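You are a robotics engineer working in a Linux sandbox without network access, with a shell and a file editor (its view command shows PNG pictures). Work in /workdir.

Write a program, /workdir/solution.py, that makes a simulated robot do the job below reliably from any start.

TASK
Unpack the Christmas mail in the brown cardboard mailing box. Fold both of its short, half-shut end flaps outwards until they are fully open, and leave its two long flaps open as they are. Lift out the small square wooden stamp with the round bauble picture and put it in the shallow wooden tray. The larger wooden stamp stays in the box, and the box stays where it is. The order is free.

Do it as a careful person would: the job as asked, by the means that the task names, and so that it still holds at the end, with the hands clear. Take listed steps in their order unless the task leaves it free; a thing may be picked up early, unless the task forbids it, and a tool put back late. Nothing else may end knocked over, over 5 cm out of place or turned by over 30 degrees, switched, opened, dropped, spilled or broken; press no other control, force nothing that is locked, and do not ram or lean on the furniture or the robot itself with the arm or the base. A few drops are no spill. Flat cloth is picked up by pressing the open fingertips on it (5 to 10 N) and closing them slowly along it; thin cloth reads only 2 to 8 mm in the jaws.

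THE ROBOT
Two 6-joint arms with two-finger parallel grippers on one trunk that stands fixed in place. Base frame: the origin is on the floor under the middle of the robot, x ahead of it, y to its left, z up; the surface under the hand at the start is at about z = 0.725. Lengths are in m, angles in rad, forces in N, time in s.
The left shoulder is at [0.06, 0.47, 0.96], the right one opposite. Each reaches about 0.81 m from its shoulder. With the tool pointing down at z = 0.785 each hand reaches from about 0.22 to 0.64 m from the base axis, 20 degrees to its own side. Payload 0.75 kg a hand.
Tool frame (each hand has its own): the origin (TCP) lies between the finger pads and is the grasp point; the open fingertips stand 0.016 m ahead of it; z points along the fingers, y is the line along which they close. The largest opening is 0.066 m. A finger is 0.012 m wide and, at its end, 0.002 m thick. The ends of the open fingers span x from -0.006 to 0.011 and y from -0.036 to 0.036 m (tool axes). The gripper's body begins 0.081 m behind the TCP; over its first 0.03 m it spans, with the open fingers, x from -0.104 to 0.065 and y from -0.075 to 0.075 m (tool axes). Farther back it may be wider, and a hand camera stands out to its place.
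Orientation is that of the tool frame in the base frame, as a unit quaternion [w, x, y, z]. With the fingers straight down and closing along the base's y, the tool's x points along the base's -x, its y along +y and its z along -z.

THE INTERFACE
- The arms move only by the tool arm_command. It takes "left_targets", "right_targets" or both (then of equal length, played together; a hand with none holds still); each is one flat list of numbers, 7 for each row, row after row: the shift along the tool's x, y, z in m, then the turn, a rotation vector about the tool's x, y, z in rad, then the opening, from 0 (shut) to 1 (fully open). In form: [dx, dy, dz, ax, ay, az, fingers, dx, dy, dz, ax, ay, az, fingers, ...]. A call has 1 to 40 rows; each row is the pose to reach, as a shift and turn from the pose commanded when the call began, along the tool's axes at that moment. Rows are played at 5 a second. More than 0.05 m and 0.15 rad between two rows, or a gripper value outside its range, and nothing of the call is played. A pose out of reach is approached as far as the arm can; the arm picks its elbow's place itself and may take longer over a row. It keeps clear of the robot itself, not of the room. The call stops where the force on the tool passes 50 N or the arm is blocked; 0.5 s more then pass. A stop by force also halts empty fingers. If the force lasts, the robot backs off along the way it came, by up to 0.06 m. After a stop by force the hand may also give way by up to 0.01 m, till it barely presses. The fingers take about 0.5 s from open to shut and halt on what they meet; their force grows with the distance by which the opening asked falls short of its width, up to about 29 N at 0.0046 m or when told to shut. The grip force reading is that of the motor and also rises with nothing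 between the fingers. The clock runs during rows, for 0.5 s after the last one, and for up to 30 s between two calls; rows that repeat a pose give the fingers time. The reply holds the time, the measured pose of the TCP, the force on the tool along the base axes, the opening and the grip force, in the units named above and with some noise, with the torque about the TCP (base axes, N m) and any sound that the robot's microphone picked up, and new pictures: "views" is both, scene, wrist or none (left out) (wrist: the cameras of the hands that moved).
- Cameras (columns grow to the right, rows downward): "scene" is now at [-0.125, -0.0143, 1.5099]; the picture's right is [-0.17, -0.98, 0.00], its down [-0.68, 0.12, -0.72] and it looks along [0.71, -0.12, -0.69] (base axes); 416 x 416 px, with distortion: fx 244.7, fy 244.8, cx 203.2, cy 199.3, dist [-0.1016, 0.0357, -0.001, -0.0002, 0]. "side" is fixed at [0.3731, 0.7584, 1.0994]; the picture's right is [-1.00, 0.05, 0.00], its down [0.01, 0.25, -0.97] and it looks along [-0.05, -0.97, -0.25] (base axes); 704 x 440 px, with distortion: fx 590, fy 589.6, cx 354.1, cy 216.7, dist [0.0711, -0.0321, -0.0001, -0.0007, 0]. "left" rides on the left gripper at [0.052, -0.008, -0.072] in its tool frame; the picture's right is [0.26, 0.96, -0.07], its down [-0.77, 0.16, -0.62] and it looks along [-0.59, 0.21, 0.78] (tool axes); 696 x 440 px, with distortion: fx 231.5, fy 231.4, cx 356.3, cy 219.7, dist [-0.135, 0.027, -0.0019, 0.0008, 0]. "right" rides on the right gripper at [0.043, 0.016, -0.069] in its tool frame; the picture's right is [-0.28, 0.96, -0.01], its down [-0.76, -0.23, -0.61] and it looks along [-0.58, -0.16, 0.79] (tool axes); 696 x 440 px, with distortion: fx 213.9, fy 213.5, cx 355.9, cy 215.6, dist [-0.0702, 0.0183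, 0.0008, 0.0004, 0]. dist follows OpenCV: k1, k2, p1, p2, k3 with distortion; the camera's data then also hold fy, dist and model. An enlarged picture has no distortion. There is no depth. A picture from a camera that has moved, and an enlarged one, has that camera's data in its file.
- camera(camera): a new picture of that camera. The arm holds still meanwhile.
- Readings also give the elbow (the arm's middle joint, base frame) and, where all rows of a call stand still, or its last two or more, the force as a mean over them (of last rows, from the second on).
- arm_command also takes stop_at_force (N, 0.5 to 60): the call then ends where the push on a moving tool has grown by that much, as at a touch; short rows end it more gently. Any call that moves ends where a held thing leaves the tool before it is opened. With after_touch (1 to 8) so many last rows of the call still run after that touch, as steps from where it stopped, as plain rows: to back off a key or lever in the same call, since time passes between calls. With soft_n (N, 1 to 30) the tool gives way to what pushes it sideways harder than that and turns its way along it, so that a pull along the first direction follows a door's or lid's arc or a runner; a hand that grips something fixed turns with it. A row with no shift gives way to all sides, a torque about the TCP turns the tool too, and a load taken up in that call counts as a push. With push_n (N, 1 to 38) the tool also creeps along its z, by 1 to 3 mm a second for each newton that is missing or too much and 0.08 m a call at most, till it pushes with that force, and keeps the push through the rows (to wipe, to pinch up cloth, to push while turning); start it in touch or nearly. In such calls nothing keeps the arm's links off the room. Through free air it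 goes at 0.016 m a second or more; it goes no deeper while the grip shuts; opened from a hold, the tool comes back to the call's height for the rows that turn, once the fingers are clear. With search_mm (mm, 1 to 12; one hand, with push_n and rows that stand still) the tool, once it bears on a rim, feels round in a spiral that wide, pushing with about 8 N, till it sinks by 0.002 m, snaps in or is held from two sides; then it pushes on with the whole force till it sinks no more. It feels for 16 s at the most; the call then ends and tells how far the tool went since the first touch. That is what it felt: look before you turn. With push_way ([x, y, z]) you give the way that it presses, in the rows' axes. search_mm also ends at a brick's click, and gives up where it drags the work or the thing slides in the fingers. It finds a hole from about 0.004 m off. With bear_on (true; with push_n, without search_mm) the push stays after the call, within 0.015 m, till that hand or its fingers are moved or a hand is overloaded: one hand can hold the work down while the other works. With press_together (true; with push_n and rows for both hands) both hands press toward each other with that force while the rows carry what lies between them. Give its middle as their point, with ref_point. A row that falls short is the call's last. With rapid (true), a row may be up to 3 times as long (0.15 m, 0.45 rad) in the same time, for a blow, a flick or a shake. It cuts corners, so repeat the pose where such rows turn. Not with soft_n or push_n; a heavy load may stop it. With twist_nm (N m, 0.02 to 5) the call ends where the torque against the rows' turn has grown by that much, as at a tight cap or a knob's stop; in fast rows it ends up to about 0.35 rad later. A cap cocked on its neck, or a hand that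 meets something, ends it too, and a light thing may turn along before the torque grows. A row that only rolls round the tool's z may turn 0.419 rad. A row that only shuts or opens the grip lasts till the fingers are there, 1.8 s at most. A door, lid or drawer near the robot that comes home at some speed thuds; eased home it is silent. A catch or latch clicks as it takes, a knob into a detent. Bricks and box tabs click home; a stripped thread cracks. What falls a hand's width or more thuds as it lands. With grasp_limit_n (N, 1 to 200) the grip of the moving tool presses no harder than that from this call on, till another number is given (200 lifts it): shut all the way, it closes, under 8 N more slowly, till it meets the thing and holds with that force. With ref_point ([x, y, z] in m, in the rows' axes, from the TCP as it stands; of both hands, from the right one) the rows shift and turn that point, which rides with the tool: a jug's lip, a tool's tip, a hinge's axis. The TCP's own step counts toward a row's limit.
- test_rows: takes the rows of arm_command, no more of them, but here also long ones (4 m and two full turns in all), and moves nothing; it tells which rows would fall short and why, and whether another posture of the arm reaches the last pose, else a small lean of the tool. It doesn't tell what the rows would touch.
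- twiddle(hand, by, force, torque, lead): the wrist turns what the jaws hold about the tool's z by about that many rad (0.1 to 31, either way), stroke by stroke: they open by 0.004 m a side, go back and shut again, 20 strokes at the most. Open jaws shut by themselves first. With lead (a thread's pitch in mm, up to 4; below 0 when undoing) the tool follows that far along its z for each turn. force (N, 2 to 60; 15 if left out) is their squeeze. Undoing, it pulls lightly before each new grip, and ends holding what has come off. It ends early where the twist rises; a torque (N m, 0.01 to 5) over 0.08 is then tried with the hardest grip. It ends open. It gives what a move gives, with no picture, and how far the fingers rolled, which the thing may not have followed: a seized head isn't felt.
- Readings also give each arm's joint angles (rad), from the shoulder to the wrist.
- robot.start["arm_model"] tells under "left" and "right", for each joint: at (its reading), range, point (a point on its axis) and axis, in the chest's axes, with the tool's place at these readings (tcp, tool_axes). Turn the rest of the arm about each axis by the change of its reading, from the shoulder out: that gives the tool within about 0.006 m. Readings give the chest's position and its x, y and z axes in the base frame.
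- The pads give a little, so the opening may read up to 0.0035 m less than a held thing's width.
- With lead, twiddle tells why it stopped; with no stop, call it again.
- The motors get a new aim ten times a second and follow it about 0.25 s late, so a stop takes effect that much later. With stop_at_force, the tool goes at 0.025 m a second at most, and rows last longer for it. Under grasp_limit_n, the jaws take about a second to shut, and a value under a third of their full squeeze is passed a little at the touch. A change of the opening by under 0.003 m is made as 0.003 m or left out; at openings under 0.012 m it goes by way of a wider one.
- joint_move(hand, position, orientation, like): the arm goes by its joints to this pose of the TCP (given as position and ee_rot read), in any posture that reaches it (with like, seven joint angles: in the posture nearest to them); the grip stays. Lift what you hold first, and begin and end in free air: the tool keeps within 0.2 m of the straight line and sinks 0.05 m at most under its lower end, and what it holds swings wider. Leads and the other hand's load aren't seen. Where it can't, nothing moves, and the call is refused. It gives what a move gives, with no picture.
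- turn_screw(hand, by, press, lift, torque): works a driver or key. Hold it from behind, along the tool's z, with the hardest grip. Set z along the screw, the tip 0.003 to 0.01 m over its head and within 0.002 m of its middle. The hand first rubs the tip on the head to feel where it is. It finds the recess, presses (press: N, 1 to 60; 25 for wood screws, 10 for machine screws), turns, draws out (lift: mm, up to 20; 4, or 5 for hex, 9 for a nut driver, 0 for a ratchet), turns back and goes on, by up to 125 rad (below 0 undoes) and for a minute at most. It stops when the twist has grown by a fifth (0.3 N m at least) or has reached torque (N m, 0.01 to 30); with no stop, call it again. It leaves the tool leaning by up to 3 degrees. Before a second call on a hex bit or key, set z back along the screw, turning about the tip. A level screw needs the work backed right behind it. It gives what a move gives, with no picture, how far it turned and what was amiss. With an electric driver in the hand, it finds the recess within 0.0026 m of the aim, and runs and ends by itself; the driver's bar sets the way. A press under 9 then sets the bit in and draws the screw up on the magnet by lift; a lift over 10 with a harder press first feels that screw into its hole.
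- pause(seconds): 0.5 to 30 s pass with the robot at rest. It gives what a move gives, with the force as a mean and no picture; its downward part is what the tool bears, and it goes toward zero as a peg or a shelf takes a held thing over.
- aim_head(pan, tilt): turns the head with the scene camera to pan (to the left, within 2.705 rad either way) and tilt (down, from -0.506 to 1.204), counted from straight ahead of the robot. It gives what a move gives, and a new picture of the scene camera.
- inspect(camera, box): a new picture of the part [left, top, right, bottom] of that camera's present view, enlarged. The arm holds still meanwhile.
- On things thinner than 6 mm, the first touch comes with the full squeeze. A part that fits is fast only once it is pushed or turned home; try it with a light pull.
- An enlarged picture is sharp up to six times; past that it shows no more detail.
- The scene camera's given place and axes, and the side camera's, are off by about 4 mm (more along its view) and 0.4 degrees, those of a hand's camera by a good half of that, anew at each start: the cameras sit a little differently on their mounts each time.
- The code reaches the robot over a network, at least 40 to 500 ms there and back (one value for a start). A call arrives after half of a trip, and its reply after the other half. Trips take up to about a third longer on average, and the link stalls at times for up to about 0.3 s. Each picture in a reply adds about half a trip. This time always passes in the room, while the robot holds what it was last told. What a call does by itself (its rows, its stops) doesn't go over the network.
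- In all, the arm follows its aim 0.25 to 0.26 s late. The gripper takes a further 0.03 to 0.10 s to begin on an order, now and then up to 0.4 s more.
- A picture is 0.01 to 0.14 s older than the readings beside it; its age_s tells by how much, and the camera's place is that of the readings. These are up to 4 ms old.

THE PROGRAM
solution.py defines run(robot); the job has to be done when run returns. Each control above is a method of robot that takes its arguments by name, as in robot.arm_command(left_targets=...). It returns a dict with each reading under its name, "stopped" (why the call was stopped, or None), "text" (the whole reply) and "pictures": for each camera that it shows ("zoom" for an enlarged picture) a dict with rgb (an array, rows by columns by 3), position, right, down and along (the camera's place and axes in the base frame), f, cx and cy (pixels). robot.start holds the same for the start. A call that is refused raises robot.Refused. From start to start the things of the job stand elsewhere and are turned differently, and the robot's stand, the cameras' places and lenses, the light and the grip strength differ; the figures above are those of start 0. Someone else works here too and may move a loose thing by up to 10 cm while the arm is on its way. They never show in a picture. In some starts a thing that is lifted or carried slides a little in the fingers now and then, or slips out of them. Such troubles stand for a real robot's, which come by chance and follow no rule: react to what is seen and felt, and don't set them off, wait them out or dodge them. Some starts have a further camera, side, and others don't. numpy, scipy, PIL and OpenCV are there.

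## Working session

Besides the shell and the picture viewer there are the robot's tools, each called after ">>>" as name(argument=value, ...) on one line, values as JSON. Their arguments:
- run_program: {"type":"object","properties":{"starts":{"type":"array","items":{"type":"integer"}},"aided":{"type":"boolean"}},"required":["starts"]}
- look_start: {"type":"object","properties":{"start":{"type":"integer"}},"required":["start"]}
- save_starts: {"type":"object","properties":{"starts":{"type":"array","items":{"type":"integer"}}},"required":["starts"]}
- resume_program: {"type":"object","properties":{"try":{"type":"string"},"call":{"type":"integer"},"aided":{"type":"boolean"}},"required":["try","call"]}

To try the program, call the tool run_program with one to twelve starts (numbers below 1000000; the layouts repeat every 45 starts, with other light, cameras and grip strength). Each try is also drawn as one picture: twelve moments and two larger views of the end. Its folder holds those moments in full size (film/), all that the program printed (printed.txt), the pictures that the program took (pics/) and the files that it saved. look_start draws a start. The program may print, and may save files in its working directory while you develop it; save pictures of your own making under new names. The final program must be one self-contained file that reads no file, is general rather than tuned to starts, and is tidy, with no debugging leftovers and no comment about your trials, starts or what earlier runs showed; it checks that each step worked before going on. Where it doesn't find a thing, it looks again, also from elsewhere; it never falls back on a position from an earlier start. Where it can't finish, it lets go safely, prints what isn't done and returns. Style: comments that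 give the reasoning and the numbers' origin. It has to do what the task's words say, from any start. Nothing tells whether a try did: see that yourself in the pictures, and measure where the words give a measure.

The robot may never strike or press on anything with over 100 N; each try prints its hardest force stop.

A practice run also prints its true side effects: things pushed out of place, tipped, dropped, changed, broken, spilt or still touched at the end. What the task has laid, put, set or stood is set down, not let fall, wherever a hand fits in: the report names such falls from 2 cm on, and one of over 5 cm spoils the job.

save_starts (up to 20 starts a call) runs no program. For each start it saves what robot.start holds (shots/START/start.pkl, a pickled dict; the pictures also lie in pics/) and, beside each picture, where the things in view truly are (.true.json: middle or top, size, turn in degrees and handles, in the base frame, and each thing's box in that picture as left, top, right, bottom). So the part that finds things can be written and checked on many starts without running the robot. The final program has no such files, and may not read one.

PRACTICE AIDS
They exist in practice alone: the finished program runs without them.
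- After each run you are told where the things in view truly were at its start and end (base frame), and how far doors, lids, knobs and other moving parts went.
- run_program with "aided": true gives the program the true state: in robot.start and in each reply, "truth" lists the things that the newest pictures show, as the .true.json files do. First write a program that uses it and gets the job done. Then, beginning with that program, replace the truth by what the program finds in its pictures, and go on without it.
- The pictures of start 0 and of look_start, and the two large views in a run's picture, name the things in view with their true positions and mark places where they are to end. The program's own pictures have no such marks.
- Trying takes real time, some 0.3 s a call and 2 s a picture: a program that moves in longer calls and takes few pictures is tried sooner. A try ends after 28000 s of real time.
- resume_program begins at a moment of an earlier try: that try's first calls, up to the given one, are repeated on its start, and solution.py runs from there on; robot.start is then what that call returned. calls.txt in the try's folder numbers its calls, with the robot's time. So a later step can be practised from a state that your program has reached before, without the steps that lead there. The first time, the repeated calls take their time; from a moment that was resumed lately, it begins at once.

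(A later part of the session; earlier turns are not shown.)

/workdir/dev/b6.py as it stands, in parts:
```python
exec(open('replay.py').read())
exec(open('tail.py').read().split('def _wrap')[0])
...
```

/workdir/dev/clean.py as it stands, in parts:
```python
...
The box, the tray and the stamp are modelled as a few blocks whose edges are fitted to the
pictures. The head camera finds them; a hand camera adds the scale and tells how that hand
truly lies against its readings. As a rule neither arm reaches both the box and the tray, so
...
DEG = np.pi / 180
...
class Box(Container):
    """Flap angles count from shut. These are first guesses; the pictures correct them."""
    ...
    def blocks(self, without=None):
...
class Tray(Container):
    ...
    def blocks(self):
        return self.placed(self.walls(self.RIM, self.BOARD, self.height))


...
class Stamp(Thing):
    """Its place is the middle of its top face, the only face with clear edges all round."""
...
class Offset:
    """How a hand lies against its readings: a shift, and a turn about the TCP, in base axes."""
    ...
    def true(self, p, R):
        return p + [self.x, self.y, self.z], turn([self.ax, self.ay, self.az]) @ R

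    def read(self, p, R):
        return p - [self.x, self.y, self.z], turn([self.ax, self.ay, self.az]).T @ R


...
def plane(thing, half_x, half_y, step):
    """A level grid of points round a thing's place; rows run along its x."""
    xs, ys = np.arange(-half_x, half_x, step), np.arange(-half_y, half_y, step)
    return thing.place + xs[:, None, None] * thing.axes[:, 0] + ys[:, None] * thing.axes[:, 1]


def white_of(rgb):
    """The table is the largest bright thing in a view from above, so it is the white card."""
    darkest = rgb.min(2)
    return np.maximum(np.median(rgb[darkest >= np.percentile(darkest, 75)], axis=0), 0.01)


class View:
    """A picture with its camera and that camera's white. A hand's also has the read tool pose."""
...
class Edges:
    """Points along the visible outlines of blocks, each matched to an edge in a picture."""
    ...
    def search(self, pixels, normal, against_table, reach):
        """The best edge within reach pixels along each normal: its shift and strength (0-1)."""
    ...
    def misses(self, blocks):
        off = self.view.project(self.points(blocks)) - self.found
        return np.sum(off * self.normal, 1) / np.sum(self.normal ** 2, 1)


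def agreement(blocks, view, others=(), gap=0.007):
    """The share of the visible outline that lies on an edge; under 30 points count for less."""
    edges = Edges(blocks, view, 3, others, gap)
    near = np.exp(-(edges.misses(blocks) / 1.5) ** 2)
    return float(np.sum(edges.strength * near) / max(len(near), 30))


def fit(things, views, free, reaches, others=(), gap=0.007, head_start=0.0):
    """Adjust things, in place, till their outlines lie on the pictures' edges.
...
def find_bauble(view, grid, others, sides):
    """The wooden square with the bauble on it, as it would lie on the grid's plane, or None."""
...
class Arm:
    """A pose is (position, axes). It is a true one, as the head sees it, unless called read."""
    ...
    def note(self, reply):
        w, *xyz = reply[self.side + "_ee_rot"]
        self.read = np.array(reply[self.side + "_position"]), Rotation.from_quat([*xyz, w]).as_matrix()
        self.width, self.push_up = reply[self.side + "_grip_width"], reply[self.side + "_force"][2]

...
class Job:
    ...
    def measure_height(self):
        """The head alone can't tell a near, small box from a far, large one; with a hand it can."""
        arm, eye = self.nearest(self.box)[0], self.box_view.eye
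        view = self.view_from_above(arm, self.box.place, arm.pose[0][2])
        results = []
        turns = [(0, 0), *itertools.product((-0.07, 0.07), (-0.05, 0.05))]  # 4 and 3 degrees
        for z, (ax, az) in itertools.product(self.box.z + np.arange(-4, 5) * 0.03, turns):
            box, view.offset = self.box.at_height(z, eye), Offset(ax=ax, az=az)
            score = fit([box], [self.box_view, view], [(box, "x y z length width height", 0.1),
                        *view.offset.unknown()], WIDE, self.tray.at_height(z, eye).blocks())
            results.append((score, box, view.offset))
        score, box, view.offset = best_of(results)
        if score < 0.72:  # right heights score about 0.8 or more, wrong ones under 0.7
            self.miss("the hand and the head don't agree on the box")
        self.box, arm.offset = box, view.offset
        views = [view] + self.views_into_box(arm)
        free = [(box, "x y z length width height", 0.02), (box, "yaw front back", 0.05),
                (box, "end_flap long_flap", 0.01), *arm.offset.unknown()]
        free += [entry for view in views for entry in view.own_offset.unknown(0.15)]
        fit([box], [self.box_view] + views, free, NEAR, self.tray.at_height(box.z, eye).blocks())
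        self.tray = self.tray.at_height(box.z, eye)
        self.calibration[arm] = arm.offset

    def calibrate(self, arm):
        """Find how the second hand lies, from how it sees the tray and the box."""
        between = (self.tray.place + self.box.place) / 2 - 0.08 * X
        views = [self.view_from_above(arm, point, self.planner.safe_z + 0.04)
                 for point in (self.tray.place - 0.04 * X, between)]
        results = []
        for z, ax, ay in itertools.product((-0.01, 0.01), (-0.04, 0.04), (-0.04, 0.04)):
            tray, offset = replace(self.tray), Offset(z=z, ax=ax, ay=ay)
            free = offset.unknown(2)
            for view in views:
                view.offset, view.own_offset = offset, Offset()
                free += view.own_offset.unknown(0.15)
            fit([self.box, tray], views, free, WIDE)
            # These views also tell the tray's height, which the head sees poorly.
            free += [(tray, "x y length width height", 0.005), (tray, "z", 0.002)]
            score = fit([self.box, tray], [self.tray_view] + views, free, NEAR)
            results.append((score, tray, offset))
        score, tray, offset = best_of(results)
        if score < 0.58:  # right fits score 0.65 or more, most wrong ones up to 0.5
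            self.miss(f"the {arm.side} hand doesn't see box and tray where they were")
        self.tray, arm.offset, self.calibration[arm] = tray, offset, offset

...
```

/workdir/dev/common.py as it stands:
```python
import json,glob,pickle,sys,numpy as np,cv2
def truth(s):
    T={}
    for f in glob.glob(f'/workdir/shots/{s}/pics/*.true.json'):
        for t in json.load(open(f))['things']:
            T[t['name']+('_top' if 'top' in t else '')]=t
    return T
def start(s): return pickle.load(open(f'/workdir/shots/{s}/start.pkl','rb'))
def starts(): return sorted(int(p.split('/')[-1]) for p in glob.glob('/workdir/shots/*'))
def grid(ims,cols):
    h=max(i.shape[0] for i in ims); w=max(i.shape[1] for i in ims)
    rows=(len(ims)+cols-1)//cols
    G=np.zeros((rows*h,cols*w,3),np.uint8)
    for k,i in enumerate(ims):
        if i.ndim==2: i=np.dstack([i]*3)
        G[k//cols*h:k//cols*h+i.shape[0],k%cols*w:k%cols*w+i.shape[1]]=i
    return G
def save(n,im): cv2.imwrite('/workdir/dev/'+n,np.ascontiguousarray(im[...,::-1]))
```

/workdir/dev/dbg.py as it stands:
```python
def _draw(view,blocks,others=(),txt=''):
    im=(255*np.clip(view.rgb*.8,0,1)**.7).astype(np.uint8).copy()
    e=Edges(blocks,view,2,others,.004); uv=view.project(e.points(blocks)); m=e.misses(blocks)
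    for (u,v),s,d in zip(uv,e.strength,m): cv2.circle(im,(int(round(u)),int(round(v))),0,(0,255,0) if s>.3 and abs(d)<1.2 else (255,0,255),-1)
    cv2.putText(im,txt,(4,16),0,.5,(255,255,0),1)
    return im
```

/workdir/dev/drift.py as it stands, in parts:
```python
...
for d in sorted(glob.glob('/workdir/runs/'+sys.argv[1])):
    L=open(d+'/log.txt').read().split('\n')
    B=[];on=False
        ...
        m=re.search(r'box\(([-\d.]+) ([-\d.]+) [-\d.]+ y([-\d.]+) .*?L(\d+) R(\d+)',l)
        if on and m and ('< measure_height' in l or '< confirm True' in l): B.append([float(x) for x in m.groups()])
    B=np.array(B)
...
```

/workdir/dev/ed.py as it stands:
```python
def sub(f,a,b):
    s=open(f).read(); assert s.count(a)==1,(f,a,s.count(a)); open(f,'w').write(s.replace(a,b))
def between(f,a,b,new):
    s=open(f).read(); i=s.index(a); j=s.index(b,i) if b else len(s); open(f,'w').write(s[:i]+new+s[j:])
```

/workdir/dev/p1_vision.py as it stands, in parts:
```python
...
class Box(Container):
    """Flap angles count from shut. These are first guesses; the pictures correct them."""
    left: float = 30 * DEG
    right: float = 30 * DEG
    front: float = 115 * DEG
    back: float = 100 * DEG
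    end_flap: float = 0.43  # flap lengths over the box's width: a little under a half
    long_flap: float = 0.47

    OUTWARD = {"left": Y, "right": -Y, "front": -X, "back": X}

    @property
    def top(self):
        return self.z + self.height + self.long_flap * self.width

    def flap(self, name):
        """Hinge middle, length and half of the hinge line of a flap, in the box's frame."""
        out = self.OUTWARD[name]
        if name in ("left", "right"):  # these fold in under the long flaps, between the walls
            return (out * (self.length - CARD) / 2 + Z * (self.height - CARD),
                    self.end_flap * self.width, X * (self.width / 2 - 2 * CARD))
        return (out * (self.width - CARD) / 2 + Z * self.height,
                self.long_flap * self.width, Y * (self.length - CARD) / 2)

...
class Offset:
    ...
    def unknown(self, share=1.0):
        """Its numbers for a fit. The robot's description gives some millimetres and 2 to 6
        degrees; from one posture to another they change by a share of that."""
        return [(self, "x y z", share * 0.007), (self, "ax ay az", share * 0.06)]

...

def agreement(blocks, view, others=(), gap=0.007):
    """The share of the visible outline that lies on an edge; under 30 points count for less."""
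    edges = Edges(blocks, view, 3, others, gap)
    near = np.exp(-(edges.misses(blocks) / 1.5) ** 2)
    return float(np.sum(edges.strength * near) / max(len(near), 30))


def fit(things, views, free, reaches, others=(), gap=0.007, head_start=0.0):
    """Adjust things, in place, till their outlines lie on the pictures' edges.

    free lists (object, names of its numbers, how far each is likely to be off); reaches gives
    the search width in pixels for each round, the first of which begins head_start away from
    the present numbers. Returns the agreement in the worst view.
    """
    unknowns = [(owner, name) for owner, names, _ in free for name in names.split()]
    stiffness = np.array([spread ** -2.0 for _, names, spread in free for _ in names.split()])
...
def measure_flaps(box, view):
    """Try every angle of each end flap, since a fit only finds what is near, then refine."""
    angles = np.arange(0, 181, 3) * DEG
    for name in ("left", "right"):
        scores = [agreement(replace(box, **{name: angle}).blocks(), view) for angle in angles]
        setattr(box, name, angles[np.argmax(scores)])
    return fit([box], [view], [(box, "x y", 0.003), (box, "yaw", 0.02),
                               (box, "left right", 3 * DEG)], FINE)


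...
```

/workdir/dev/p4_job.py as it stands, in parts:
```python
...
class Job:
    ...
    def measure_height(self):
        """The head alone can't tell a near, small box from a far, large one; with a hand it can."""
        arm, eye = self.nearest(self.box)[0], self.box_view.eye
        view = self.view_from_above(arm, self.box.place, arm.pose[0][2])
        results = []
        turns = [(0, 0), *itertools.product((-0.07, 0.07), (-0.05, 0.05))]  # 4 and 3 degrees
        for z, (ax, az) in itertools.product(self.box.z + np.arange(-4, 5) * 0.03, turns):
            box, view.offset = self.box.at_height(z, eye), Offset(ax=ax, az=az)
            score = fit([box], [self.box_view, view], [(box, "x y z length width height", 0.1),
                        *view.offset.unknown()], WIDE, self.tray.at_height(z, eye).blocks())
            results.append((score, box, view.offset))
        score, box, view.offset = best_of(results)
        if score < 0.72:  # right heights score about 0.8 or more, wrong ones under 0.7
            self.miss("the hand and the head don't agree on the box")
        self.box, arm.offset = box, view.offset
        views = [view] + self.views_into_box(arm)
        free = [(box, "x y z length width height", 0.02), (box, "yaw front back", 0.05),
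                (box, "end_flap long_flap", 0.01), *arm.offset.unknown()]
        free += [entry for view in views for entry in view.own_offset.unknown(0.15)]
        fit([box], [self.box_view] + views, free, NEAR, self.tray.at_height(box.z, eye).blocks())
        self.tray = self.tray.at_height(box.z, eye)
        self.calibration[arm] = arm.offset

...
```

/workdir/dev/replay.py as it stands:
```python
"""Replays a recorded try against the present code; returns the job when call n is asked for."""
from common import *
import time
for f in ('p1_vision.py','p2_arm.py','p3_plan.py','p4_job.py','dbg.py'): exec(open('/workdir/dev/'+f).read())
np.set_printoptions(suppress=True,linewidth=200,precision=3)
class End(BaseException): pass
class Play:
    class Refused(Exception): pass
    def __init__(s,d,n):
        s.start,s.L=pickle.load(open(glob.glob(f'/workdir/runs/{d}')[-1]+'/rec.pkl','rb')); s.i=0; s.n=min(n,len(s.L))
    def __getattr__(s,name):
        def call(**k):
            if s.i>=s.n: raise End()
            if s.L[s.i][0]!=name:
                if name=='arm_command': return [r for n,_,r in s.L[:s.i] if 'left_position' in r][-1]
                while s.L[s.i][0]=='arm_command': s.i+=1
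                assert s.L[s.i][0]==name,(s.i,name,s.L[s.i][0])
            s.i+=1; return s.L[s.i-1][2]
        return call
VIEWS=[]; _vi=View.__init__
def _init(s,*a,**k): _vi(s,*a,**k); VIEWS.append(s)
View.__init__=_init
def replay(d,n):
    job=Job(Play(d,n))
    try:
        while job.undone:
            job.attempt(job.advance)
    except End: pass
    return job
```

```bash
cd /workdir/dev && cat dbg.py; cat > g1.py <<'E'
from replay import *
from replay import _draw
j=replay('023_start251',72)
v=j.box_view; b=j.box
A=np.arange(0,181,3)
S=[agreement(replace(b,right=a*DEG).blocks(),v) for a in A]
N=[len(Edges(replace(b,right=a*DEG).blocks(),v,3).strength) for a in A]
for a,s,n in zip(A,S,N): print(a,'%.3f'%s,n,'%.1f'%(s*n),end=' | ')
ims=[_draw(v,replace(b,right=a*DEG).blocks()) for a in (0,93)]
save('v.png',grid([cv2.resize(i,None,fx=1.6,fy=1.6) for i in ims],2))
E
python3 g1.py
```

```text
def _draw(view,blocks,others=(),txt=''):
    im=(255*np.clip(view.rgb*.8,0,1)**.7).astype(np.uint8).copy()
    e=Edges(blocks,view,2,others,.004); uv=view.project(e.points(blocks)); m=e.misses(blocks)
    for (u,v),s,d in zip(uv,e.strength,m): cv2.circle(im,(int(round(u)),int(round(v))),0,(0,255,0) if s>.3 and abs(d)<1.2 else (255,0,255),-1)
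    cv2.putText(im,txt,(4,16),0,.5,(255,255,0),1)
    return im
0 0.897 342 306.8 | 3 0.894 343 306.8 | 6 0.895 343 306.9 | 9 0.895 343 306.9 | 12 0.894 343 306.7 | 15 0.887 346 306.9 | 18 0.887 346 306.8 | 21 0.882 348 306.8 | 24 0.882 348 307.0 | 27 0.880 349 307.2 | 30 0.877 350 307.0 | 33 0.877 350 307.1 | 36 0.878 352 309.0 | 39 0.875 352 308.0 | 42 0.877 352 308.6 | 45 0.877 353 309.7 | 48 0.875 353 308.9 | 51 0.873 353 308.3 | 54 0.876 353 309.1 | 57 0.877 354 310.4 | 60 0.875 354 309.9 | 63 0.869 360 312.9 | 66 0.852 370 315.2 | 69 0.850 370 314.7 | 72 0.858 370 317.3 | 75 0.855 370 316.5 | 78 0.889 370 329.0 | 81 0.882 370 326.3 | 84 0.858 371 318.3 | 87 0.862 370 319.0 | 90 0.862 366 315.6 | 93 0.833 378 314.9 | 96 0.812 363 294.8 | 99 0.800 357 285.7 | 102 0.797 356 283.8 | 105 0.796 354 281.7 | 108 0.795 355 282.3 | 111 0.794 355 282.0 | 114 0.794 355 281.9 | 117 0.794 353 280.3 | 120 0.794 353 280.1 | 123 0.793 353 279.9 | 126 0.792 353 279.6 | 129 0.791 353 279.3 | 132 0.818 340 278.2 | 135 0.817 340 277.9 | 138 0.815 341 277.9 | 141 0.816 341 278.1 | 144 0.816 341 278.1 | 147 0.815 341 278.0 | 150 0.815 341 278.0 | 153 0.815 341 278.0 | 156 0.815 341 277.9 | 159 0.815 341 277.9 | 162 0.814 339 275.9 | 165 0.814 339 275.9 | 168 0.814 339 275.9 | 171 0.814 339 275.9 | 174 0.814 339 275.8 | 177 0.813 339 275.7 | 180 0.813 339 275.7 | 
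```

View /workdir/dev/v.png

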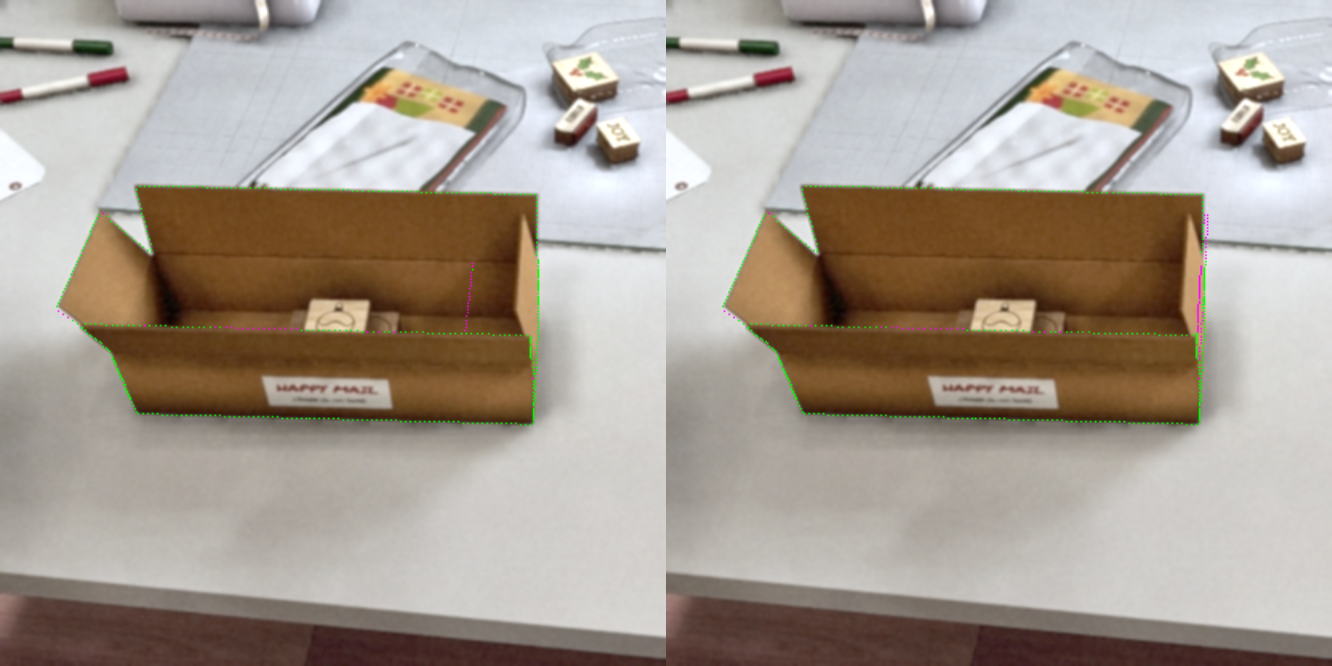

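```bash
cd /workdir/dev && cat > g2.py <<'E'
from replay import *
import re
out=[]
A=np.arange(0,181,3)
for d in sorted(sum([glob.glob('/workdir/runs/%s*'%k) for k in ('015','016','017','018','019','020','023')],[]))[int(sys.argv[1])::2]:
    try: st,R=pickle.load(open(d+'/rec.pkl','rb')); L=open(d+'/log.txt').read().split('\n')
    except Exception: continue
    white=white_of(st['pictures']['scene']['rgb'])
    last=None
    for l in L:
        m=re.search(r'box\(([-\d.]+) ([-\d.]+) ([-\d.]+) y([-\d.]+) ([\d.]+) ([\d.]+) ([\d.]+) L(-?\d+) R(-?\d+) F(\d+) B(\d+)',l)
        if '< confirm True' in l and m:
            n=int(l.split()[0]); g=[float(x) for x in m.groups()]
            if last and abs(g[7]-last[7])+abs(g[8]-last[8])<4 and g[8]>5: continue
            last=g
            b=Box(*g[:3],g[3]*DEG,*g[4:7],*np.array(g[7:])*DEG); VIEWS.clear()
            v=View(R[n-2][2]['pictures']['zoom'],white)
            fit([b],[v],[(b,"x y length width height",0.002),(b,"yaw front back",0.01),(b,"end_flap long_flap",0.01)],(3,2))
            for name in ('left','right'):
                S=[];N=[]
                for a in A:
                    bl=replace(b,**{name:a*DEG}).blocks(); e=Edges(bl,v,3); S.append(np.sum(e.strength*np.exp(-(e.misses(bl)/1.5)**2))); N.append(len(e.strength))
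                out.append((d[-12:],n,name,getattr(b,name)/DEG,np.array(S),np.array(N)))
pickle.dump(out,open('fl%s.pkl'%sys.argv[1],'wb'))
E
(python3 g2.py 0 & python3 g2.py 1; wait); cat > g3.py <<'E'
import pickle,numpy as np
O=pickle.load(open('fl0.pkl','rb'))+pickle.load(open('fl1.pkl','rb')); A=np.arange(0,181,3); print(len(O))
for lam in (0,0.15,0.3,0.45,0.6,None):
    M=[];bad=[]
    for d,n,name,a,S,N in O:
        sc=S/N*350 if lam is None else S-lam*N
        k=sc.argmax(); far=np.abs(A-A[k])>12
        M.append(sc[k]-sc[far].max())
        if abs(A[k]-a)>5: bad.append((d[-3:],n,name,round(a),int(A[k]),round(M[-1],1)))
    print(lam,np.round(np.percentile(M,[0,1,3,10,50]),1),bad)
E
python3 g3.py
```

```text
564
0 [0.  0.2 0.7 2.2 9.2] [('141', 77, 'left', 125, 57, np.float64(0.0)), ('153', 6, 'right', 30, 87, np.float64(0.6)), ('153', 38, 'right', 28, 87, np.float64(1.9)), ('214', 78, 'left', 144, 135, np.float64(1.5)), ('229', 52, 'right', 0, 75, np.float64(13.9)), ('243', 6, 'right', 31, 87, np.float64(1.5)), ('249', 39, 'right', 28, 87, np.float64(1.1)), ('251', 72, 'right', 0, 78, np.float64(13.3)), ('251', 86, 'right', 0, 93, np.float64(11.8)), ('251', 100, 'right', 0, 93, np.float64(11.5)), ('150', 59, 'right', 3, 87, np.float64(5.0)), ('150', 65, 'right', 0, 84, np.float64(4.9)), ('152', 6, 'right', 31, 87, np.float64(1.3)), ('152', 38, 'right', 31, 84, np.float64(0.8)), ('204', 37, 'right', 27, 87, np.float64(0.3)), ('217', 37, 'right', 31, 87, np.float64(0.6)), ('219', 36, 'right', 31, 87, np.float64(1.0)), ('224', 37, 'right', 31, 87, np.float64(0.6)), ('228', 6, 'right', 31, 81, np.float64(1.1)), ('228', 37, 'right', 30, 87, np.float64(1.7)), ('238', 38, 'left', 142, 132, np.float64(0.8)), ('242', 6, 'right', 31, 87, np.float64(0.9))]
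0.15 [ 1.2  1.6  2.8  4.6 11.4] [('214', 78, 'left', 144, 135, np.float64(1.6)), ('229', 52, 'right', 0, 75, np.float64(13.3)), ('251', 72, 'right', 0, 78, np.float64(14.4)), ('251', 86, 'right', 0, 93, np.float64(10.6)), ('251', 100, 'right', 0, 93, np.float64(10.3)), ('150', 59, 'right', 3, 87, np.float64(4.8)), ('150', 65, 'right', 0, 84, np.float64(4.6)), ('238', 38, 'left', 142, 132, np.float64(1.4)), ('238', 79, 'left', 141, 132, np.float64(1.2))]
0.3 [ 1.8  4.3  4.9  6.7 12.8] [('214', 78, 'left', 144, 135, np.float64(1.8)), ('229', 52, 'right', 0, 75, np.float64(12.7)), ('251', 72, 'right', 0, 78, np.float64(12.9)), ('251', 86, 'right', 0, 93, np.float64(7.2)), ('251', 100, 'right', 0, 93, np.float64(6.8)), ('150', 59, 'right', 3, 87, np.float64(4.7)), ('150', 65, 'right', 0, 87, np.float64(4.5)), ('238', 38, 'left', 142, 132, np.float64(2.0)), ('238', 79, 'left', 141, 132, np.float64(1.8))]
0.45 [ 1.6  2.6  6.   8.5 13.4] [('214', 38, 'left', 142, 135, np.float64(2.1)), ('214', 78, 'left', 144, 135, np.float64(1.9)), ('229', 52, 'right', 0, 75, np.float64(11.7)), ('251', 72, 'right', 0, 78, np.float64(9.6)), ('251', 86, 'right', 0, 93, np.float64(1.8)), ('251', 100, 'right', 0, 96, np.float64(1.6)), ('150', 59, 'right', 3, 87, np.float64(4.5)), ('150', 65, 'right', 0, 87, np.float64(4.3)), ('238', 38, 'left', 142, 132, np.float64(2.6)), ('238', 53, 'left', 139, 132, np.float64(2.6)), ('238', 79, 'left', 141, 132, np.float64(2.4))]
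0.6 [ 1.6  3.2  5.8  9.5 13.7] [('214', 38, 'left', 142, 135, np.float64(2.4)), ('214', 78, 'left', 144, 135, np.float64(2.1)), ('229', 52, 'right', 0, 75, np.float64(6.9)), ('251', 72, 'right', 0, 78, np.float64(5.4)), ('150', 59, 'right', 3, 87, np.float64(4.4)), ('150', 65, 'right', 0, 87, np.float64(4.2)), ('238', 38, 'left', 142, 132, np.float64(3.2)), ('238', 53, 'left', 139, 132, np.float64(3.2)), ('238', 79, 'left', 141, 132, np.float64(3.0))]
None [ 0.3  2.6  4.   7.7 12.5] [('214', 38, 'left', 142, 135, np.float64(2.9)), ('214', 78, 'left', 144, 135, np.float64(2.2)), ('238', 38, 'left', 142, 132, np.float64(4.3)), ('238', 53, 'left', 139, 132, np.float64(4.0)), ('238', 79, 'left', 141, 132, np.float64(4.0))]
```

```bash
cd /workdir/dev && python3 - <<'E'
import json,glob,numpy as np
np.set_printoptions(suppress=True,precision=4,linewidth=200)
for f in sorted(glob.glob('/workdir/shots/*/pics/*scene*.true.json'))[:14]:
    T=json.load(open(f)); T=T if isinstance(T,list) else T.get('things',T)
    T={t['name']:t for t in T if 'top' not in t}
    b,l,r,fr=T['mailing box'],T['mailing box left flap'],T['mailing box right flap'],T['mailing box front flap']
    print(f.split('/')[3],b['size'],b['foot_top_z'],l.get('size'),l.get('foot_top_z'),fr.get('size'),'d30 %.4f'%np.linalg.norm(np.subtract(l['centre'],r['centre'])), l['centre'][2])
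print(l)
E
grep -h "< measure_height" ../runs/023*/log.txt | cut -c1-100
```

```text
0 [0.309, 0.117, 0.069] [0.725, 0.794] None None None d30 0.2618 0.804
1 [0.296, 0.112, 0.072] [0.71, 0.782] None None None d30 0.2512 0.791
10 [0.339, 0.128, 0.075] [0.78, 0.854] None None None d30 0.2865 0.866
11 [0.294, 0.111, 0.065] [0.699, 0.763] None None None d30 0.2493 0.773
12 [0.298, 0.113, 0.065] [0.716, 0.781] None None None d30 0.2523 0.791
13 [0.349, 0.132, 0.082] [0.817, 0.899] None None None d30 0.2958 0.911
14 [0.341, 0.129, 0.073] [0.807, 0.88] None None None d30 0.2887 0.891
15 [0.326, 0.123, 0.076] [0.729, 0.806] None None None d30 0.2764 0.816
16 [0.293, 0.111, 0.068] [0.701, 0.768] None None None d30 0.2483 0.778
17 [0.297, 0.112, 0.069] [0.722, 0.792] None None None d30 0.2521 0.801
18 [0.339, 0.128, 0.076] [0.808, 0.884] None None None d30 0.2872 0.895
19 [0.347, 0.131, 0.071] [0.792, 0.863] None None None d30 0.2941 0.875
2 [0.324, 0.123, 0.066] [0.719, 0.785] None None None d30 0.2740 0.796
20 [0.364, 0.138, 0.075] [0.786, 0.861] None None None d30 0.3091 0.873
{'name': 'mailing box left flap', 'centre': [0.524, 0.227, 0.873], 'handles': [[0.522, 0.204, 0.886]], 'moves': 'turns', 'axis': [-1.0, 0.08, 0.0], 'pivot': [0.526, 0.253, 0.858], 'now': 30.0, 'shut_open': [0.0, 112.0], 'box': [138, 214, 153, 234]}
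 15     < measure_height None box(0.527 0.162 0.706 y-8.0 0.292 0.110 0.067 L30 R32 F116 B99)off(0 -
 15     < measure_height None box(0.507 0.152 0.728 y1.4 0.295 0.112 0.069 L30 R31 F116 B99)off(4 5 
 15     < measure_height None box(0.545 0.152 0.814 y-2.5 0.339 0.128 0.077 L29 R31 F117 B99)off(-2 
 15     < measure_height None box(0.501 0.170 0.793 y4.8 0.343 0.129 0.071 L30 R31 F116 B100)off(-5 
 15     < measure_height None box(0.513 0.076 0.796 y-5.3 0.363 0.137 0.075 L28 R31 F117 B100)off(4 
 15     < measure_height None box(0.498 0.103 0.734 y-4.7 0.323 0.123 0.071 L30 R31 F117 B99)off(2 -
 15     < measure_height None box(0.534 0.122 0.794 y6.2 0.347 0.131 0.076 L29 R31 F117 B99)off(1 4 
 15     < measure_height None box(0.511 0.100 0.719 y6.7 0.300 0.114 0.069 L31 R32 F116 B99)off(-3 -
 15     < measure_height None box(0.528 0.105 0.812 y-7.1 0.366 0.137 0.073 L29 R30 F116 B100)off(1 
 15     < measure_height None box(0.492 0.108 0.817 y-0.4 0.363 0.136 0.083 L29 R30 F116 B99)off(-5 
 15     < measure_height None box(0.552 0.167 0.803 y-2.1 0.334 0.126 0.072 L29 R30 F117 B99)off(4 -
 15     < measure_height None box(0.457 0.170 0.786 y-4.9 0.336 0.126 0.080 L30 R30 F116 B99)off(-2 
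```

```bash
cd /workdir/dev && python3 - <<'E'
import json,glob,numpy as np
np.set_printoptions(suppress=True,precision=4,linewidth=200)
R=[]
for f in sorted(glob.glob('/workdir/shots/*/pics/*scene*.true.json')):
    T=json.load(open(f)); T=T if isinstance(T,list) else T.get('things',T)
    T={t['name']:t for t in T if 'top' not in t}
    try: b,l,r,fr,bk=[T['mailing box'+s] for s in ('',' left flap',' right flap',' front flap',' back flap')]
    except KeyError: continue
    n=lambda a,c:np.linalg.norm(np.subtract(a,c))
    L,W,H=b['size']
    R.append([(n(l['centre'],l['pivot'])+n(r['centre'],r['pivot']))/W,(n(fr['centre'],fr['pivot'])+n(bk['centre'],bk['pivot']))/W,(L-n(l['pivot'],r['pivot']))/2,(W-n(fr['pivot'],bk['pivot']))/2,b['foot_top_z'][1]-l['pivot'][2],b['foot_top_z'][1]-fr['pivot'][2]])
print(np.mean(R,0),np.std(R,0))
E
cat > g4.py <<'E'
import pickle,numpy as np,re,glob
# measured against true flap angles in aided tries
P=[]
for f in glob.glob('/workdir/runs/01[3-6]*/log.txt')+glob.glob('/workdir/runs/02[12]*/log.txt'):
    for l in open(f):
        m=re.search(r'confirm True.* L(-?\d+) R(-?\d+) .*TRUE \[([\d.]+), ([\d.]+)\]',l)
        if m: P.append([float(x) for x in m.groups()])
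P=np.unique(np.array(P).round(),axis=0)
for k in (0,1):
    for lo,hi in ((20,40),(40,70),(70,100),(100,116),(116,122),(122,128),(128,150)):
        s=(P[:,2+k]>=lo)&(P[:,2+k]<hi); e=(P[:,k]-P[:,2+k])[s]
        if len(e): print(k,lo,hi,len(e),np.percentile(e,[0,10,50,90,100]))
E
python3 g4.py
```

```text
[ 0.441   0.477   0.0014  0.0014  0.0029 -0.0006] [0.006  0.0056 0.0002 0.0003 0.0005 0.0005]
0 20 40 10 [-2.  -1.1 -0.5  0.1  1. ]
0 40 70 4 [-1.  -1.  -1.  -0.3  0. ]
0 70 100 1 [1. 1. 1. 1. 1.]
0 100 116 7 [1. 1. 1. 2. 2.]
0 116 122 52 [0.  1.1 3.  4.  4. ]
0 122 128 37 [2.  2.  4.  6.4 8. ]
0 128 150 8 [2.  2.7 7.  8.  8. ]
1 20 40 44 [-2.  -1.   0.   1.7  2. ]
1 40 70 18 [1.  1.  2.  2.3 3. ]
1 70 100 21 [-94. -84.   2.   3.   4.]
1 116 122 20 [0. 0. 1. 2. 2.]
1 122 128 13 [0. 0. 1. 1. 1.]
1 128 150 3 [1.  1.2 2.  2.  2. ]
```

```bash
cd /workdir/dev && python3 - <<'E'
from ed import *
between('p1_vision.py','def agreement(','def fit(','''def support(blocks, view, others=(), gap=0.007):
    """For each point of the visible outline, how well it lies on an edge, from 0 to 1."""
    edges = Edges(blocks, view, 3, others, gap)
    return edges.strength * np.exp(-(edges.misses(blocks) / 1.5) ** 2)


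def agreement(blocks, view, others=(), gap=0.007):
    """The share of the visible outline that lies on an edge; under 30 points count for less."""
    points = support(blocks, view, others, gap)
    return float(points.sum() / max(len(points), 30))


''')
sub('p1_vision.py','''        scores = [agreement(replace(box, **{name: angle}).blocks(), view) for angle in angles]
''','''        # A sum, since a share would favour angles that hide the flap; 0.3 is what chance gives.
        scores = [np.sum(support(replace(box, **{name: angle}).blocks(), view) - 0.3)
                  for angle in angles]
''')
sub('p1_vision.py','''    end_flap: float = 0.43  # flap lengths over the box's width: a little under a half
    long_flap: float = 0.47

''','''
    END_FLAP, LONG_FLAP = 0.44, 0.47  # their lengths over the box's width, as this kind is cut
''')
sub('p1_vision.py','self.z + self.height + self.long_flap * self.width','self.z + self.height + self.LONG_FLAP * self.width')
sub('p1_vision.py','self.end_flap * self.width','self.END_FLAP * self.width')
sub('p1_vision.py','self.long_flap * self.width','self.LONG_FLAP * self.width')
sub('p4_job.py','''                (box, "end_flap long_flap", 0.01), *arm.offset.unknown()]''','''                *arm.offset.unknown()]''')
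E
cat > g5.py <<'E'
from replay import *
import re
P=[]
for d in sorted(glob.glob('/workdir/runs/01[4-6]*'))[int(sys.argv[1])::2]:
    try: st,R=pickle.load(open(d+'/rec.pkl','rb')); L=open(d+'/log.txt').read().split('\n')
    except Exception: continue
    white=white_of(st['pictures']['scene']['rgb']); last=None
    for l in L:
        m=re.search(r'confirm True.*box\(([-\d.]+) ([-\d.]+) ([-\d.]+) y([-\d.]+) ([\d.]+) ([\d.]+) ([\d.]+) L(-?\d+) R(-?\d+) F(\d+) B(\d+).*TRUE \[([\d.]+), ([\d.]+)\]',l)
        if m:
            n=int(l.split()[0]); g=[float(x) for x in m.groups()]
            if last and abs(g[11]-last[11])+abs(g[12]-last[12])<4: continue
            last=g
            b=Box(*g[:3],g[3]*DEG,*g[4:7],*np.array(g[7:11])*DEG); VIEWS.clear()
            v=View(R[n-2][2]['pictures']['zoom'],white); measure_flaps(b,v)
            P.append([b.left/DEG,b.right/DEG,*g[11:]])
P=np.array(P)
for k in (0,1):
    for lo,hi in ((20,40),(40,70),(70,100),(100,116),(116,122),(122,128),(128,150)):
        s=(P[:,2+k]>=lo)&(P[:,2+k]<hi); e=(P[:,k]-P[:,2+k])[s]
        if len(e): print(k,lo,hi,len(e),np.percentile(e,[0,10,50,90,100]).round(1))
E
(python3 g5.py 0 > o1.txt & python3 g5.py 1 > o2.txt; wait); cat o1.txt o2.txt
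```

```text
0 20 40 13 [-0.5  0.2  0.6  1.3  1.7]
0 40 70 2 [-0.2 -0.2 -0.1 -0.1 -0. ]
0 116 122 23 [0.  0.2 1.1 1.8 1.9]
0 122 128 12 [0.2 0.3 0.6 1.8 2.4]
0 128 150 4 [1.4 1.4 1.5 1.5 1.5]
1 20 40 27 [0.7 1.9 3.  3.7 5.2]
1 40 70 8 [1.8 1.9 2.4 3.3 4.2]
1 70 100 7 [1.3 1.7 2.5 3.1 3.3]
1 116 122 5 [-0.5 -0.5  0.   0.7  1. ]
1 122 128 6 [-1.  -0.9 -0.6  0.3  0.8]
1 128 150 1 [0.2 0.2 0.2 0.2 0.2]
0 20 40 12 [-1.2 -0.2  1.   1.3  1.7]
0 70 100 1 [0.4 0.4 0.4 0.4 0.4]
0 116 122 24 [-0.1  0.2  0.9  1.7  2.2]
0 122 128 13 [-0.1 -0.   1.2  1.7  2. ]
0 128 150 3 [2.4 2.4 2.5 2.7 2.7]
1 20 40 26 [1.9 2.3 3.1 4.  4.5]
1 40 70 7 [2.2 2.3 2.7 3.2 3.4]
1 70 100 8 [-0.8 -0.7  2.6  3.4  3.4]
1 116 122 9 [-0.8 -0.8 -0.5  0.4  1.2]
1 122 128 2 [-0.8 -0.8 -0.5 -0.3 -0.2]
1 128 150 1 [-1.1 -1.1 -1.1 -1.1 -1.1]
```

```bash
cd /workdir/dev && cat > g6.py <<'E'
from replay import *
from replay import _draw
import replay as rp
_fb=rp.bauble_likeness
def fb(v,s): r=_fb(v,s); print('like %.2f'%r,s); return r
rp.bauble_likeness=fb
_r=rp.rings
def r(*a): x=_r(*a); print(x); return x
rp.rings=r
j=replay('023_start250',118)
v=VIEWS[-1]
save('v.png',cv2.resize(_draw(v,j.stamp.blocks()),None,fx=1.8,fy=1.8))
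E
python3 g6.py | tail -8
```

```text
Still running in the background as job /tmp/bash_jobs.1000/596327db1702 (pid 9596).
```

View /workdir/dev/v.png

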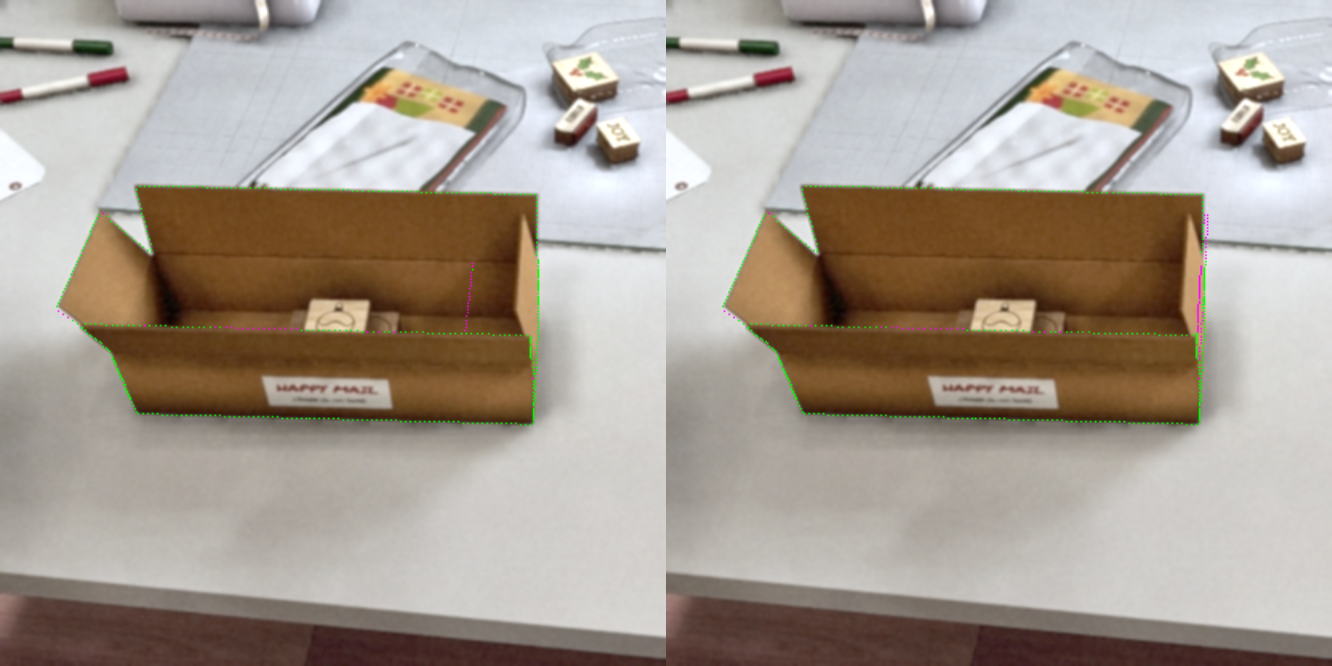

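```bash
kill -- -$(cat /tmp/bash_jobs.1000/596327db1702/pid); cd /workdir/dev && python3 - <<'E'
from ed import *
sub('replay.py',"                assert s.L[s.i][0]==name,(s.i,name,s.L[s.i][0])\n","                if s.L[s.i][0]!=name: print('MISMATCH',s.i,name,s.L[s.i][0]); raise End()\n")
sub('replay.py',"        while job.undone:\n","        for _ in range(12):\n")
E
timeout 300 python3 g6.py | tail -8
```

```text
[(0.12335612624883652, array([0.494, 0.104, 0.846]), 0.018053999170660973), (0.0032723452895879745, array([0.472, 0.078, 0.846]), 0.016217999160289764), (0.0007835383876226842, array([0.428, 0.087, 0.846]), 0.013464000076055527)]
like 0.90 Stamp(x=0.49875261901257917, y=0.10358749282132812, z=np.float64(0.8455862026129123), yaw=-0.03009585207751159, side=0.05877107918352433, rubber_up=False)
[(0.10455888509750366, array([0.497, 0.111, 0.846]), 0.018053999170660973), (0.0, array([ 0.416, -0.072,  0.846]), 0.0), (0.0, array([ 0.416, -0.072,  0.846]), 0.0)]
like 0.89 Stamp(x=0.5019275437522999, y=0.11014551894510359, z=np.float64(0.8455862026129123), yaw=-0.01797627269616973, side=0.05921207313189877, rubber_up=False)
[(0.21599723398685455, array([0.485, 0.107, 0.874]), 0.016217999160289764), (0.0, array([0.437, 0.058, 0.874]), 0.0), (0.0, array([0.437, 0.058, 0.874]), 0.0)]
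like 0.89 Stamp(x=0.4883851154828973, y=0.10732475338352204, z=np.float64(0.8737336745808701), yaw=-0.02853603249007107, side=0.05238210542497118, rubber_up=False)
Broke off: the fingers did not close on the stamp's sides
MISMATCH 110 pause inspect
```

View /workdir/dev/v.png

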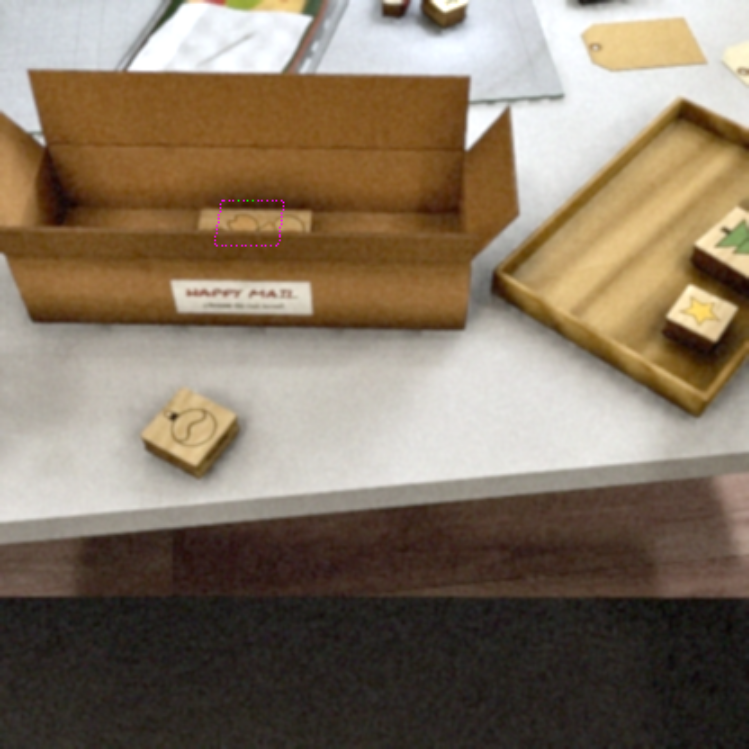

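```bash
cd /workdir/dev && cat > g6.py <<'E'
from replay import *
from replay import _draw
import replay as rp
_fb=rp.bauble_likeness
S=[]
def fb(v,s): r=_fb(v,s); print('like %.2f'%r,s); S.append(s); return r
rp.bauble_likeness=fb
_r=rp.rings
def r(*a): x=_r(*a); print(x); return x
rp.rings=r
st,R=pickle.load(open('/workdir/runs/023_start250/rec.pkl','rb'))
class P: start=st
a=Arm(P,'right'); a.note(R[116][2])
v=View(R[117][2]['pictures']['right'],a.white,a.read,Offset(-.002,0,-.007,-3.8*DEG,-5.5*DEG,2.9*DEG))
old=Stamp(0.307,0.142,0.840,59.4*DEG,0.0525)
print(find_bauble(v,plane(old,.05,.05,.001),[],(0.8*.053,1.2*.053)))
save('v.png',cv2.resize(_draw(v,old.blocks()),None,fx=1.8,fy=1.8))
E
timeout 300 python3 g6.py | tail -8
```

```text
[(0.18942022323608398, array([0.306, 0.14 , 0.84 ]), 0.016646400094032288), (0.0, array([0.325, 0.074, 0.84 ]), 0.0), (0.0, array([0.325, 0.074, 0.84 ]), 0.0)]
like 0.81 Stamp(x=0.3084082499101981, y=0.1438676961939233, z=np.float64(0.84), yaw=1.0108913938072834, side=0.05305429583500106, rubber_up=False)
Stamp(x=0.3084082499101981, y=0.1438676961939233, z=np.float64(0.84), yaw=1.0108913938072834, side=0.05305429583500106, rubber_up=False)
```

View /workdir/dev/v.png

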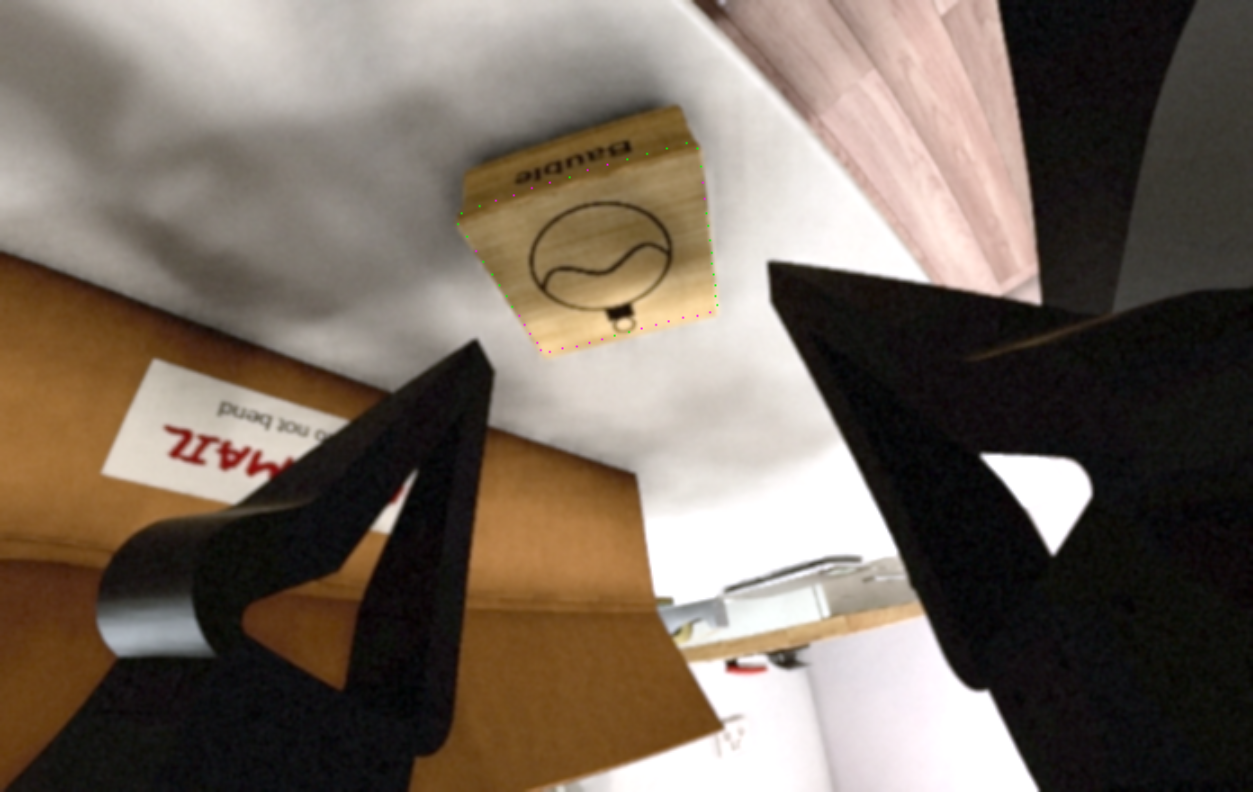

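```bash
cd /workdir/dev && grep "^118" ../runs/023_start250/log.txt | cut -c1-150; cat >> g6.py <<'E'
rp.rings=_r
_sq=rp.square_round
def sq(*a): x=_sq(*a); print('  sq %.4f %.4f %.0f %.4f r%.4f'%(x.x,x.y,x.yaw/DEG,x.side,a[2]),end=' '); return x
rp.square_round=sq
def fb(v,s): r=_fb(v,s); print('like %.2f  %.4f %.4f %.0f %.4f'%(r,s.x,s.y,s.yaw/DEG,s.side)); return r
rp.bauble_likeness=fb
rng=np.random.default_rng(0); e=v.eye.copy()
for k in range(14):
    v.eye=e+rng.normal(0,0.002,3)
    find_bauble(v,plane(old,.05,.05,.001),[],(0.8*.053,1.2*.053))
E
timeout 300 python3 g6.py | tail -14
```

```text
118         < fit 0.659 Stamp(0.303 0.135 0.840 y239.0 s0.0533)1 0s
118       ! sight_stamp Trouble('the stamp is no longer where it was')
118     ! pick Trouble('the stamp is no longer where it was')
118   ! carry_stamp Trouble('the stamp is no longer where it was')
118 ! advance Trouble('the stamp is no longer where it was')
118 > advance .
118   > survey .
  sq 0.3095 0.1444 60 0.0544 r0.0166 like 0.79  0.3091 0.1442 59 0.0543
  sq 0.3090 0.1435 60 0.0544 r0.0166 like 0.79  0.3089 0.1430 59 0.0540
  sq 0.3100 0.1452 60 0.0529 r0.0162 like 0.79  0.3101 0.1445 59 0.0526
  sq 0.3057 0.1418 60 0.0522 r0.0166 like 0.79  0.3057 0.1420 59 0.0534
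  sq 0.3020 0.1416 60 0.0514 r0.0157 like 0.81  0.3023 0.1410 58 0.0513
  sq 0.3071 0.1422 60 0.0529 r0.0162 like 0.79  0.3064 0.1418 59 0.0530
  sq 0.3091 0.1457 60 0.0529 r0.0162 like 0.79  0.3087 0.1453 59 0.0532
  sq 0.3069 0.1358 240 0.0544 r0.0166 like 0.24  0.3070 0.1356 239 0.0538
  sq 0.3098 0.1429 60 0.0529 r0.0162 like 0.79  0.3093 0.1427 59 0.0526
  sq 0.3019 0.1353 240 0.0544 r0.0166 like 0.16  0.3014 0.1343 239 0.0535
  sq 0.3062 0.1427 60 0.0522 r0.0166 like 0.79  0.3059 0.1426 59 0.0531
  sq 0.3100 0.1453 60 0.0544 r0.0166 like 0.79  0.3096 0.1446 59 0.0539
  sq 0.3073 0.1445 60 0.0537 r0.0171 like 0.79  0.3076 0.1443 59 0.0543
  sq 0.3132 0.1447 60 0.0559 r0.0171 like 0.79  0.3131 0.1438 59 0.0556
```

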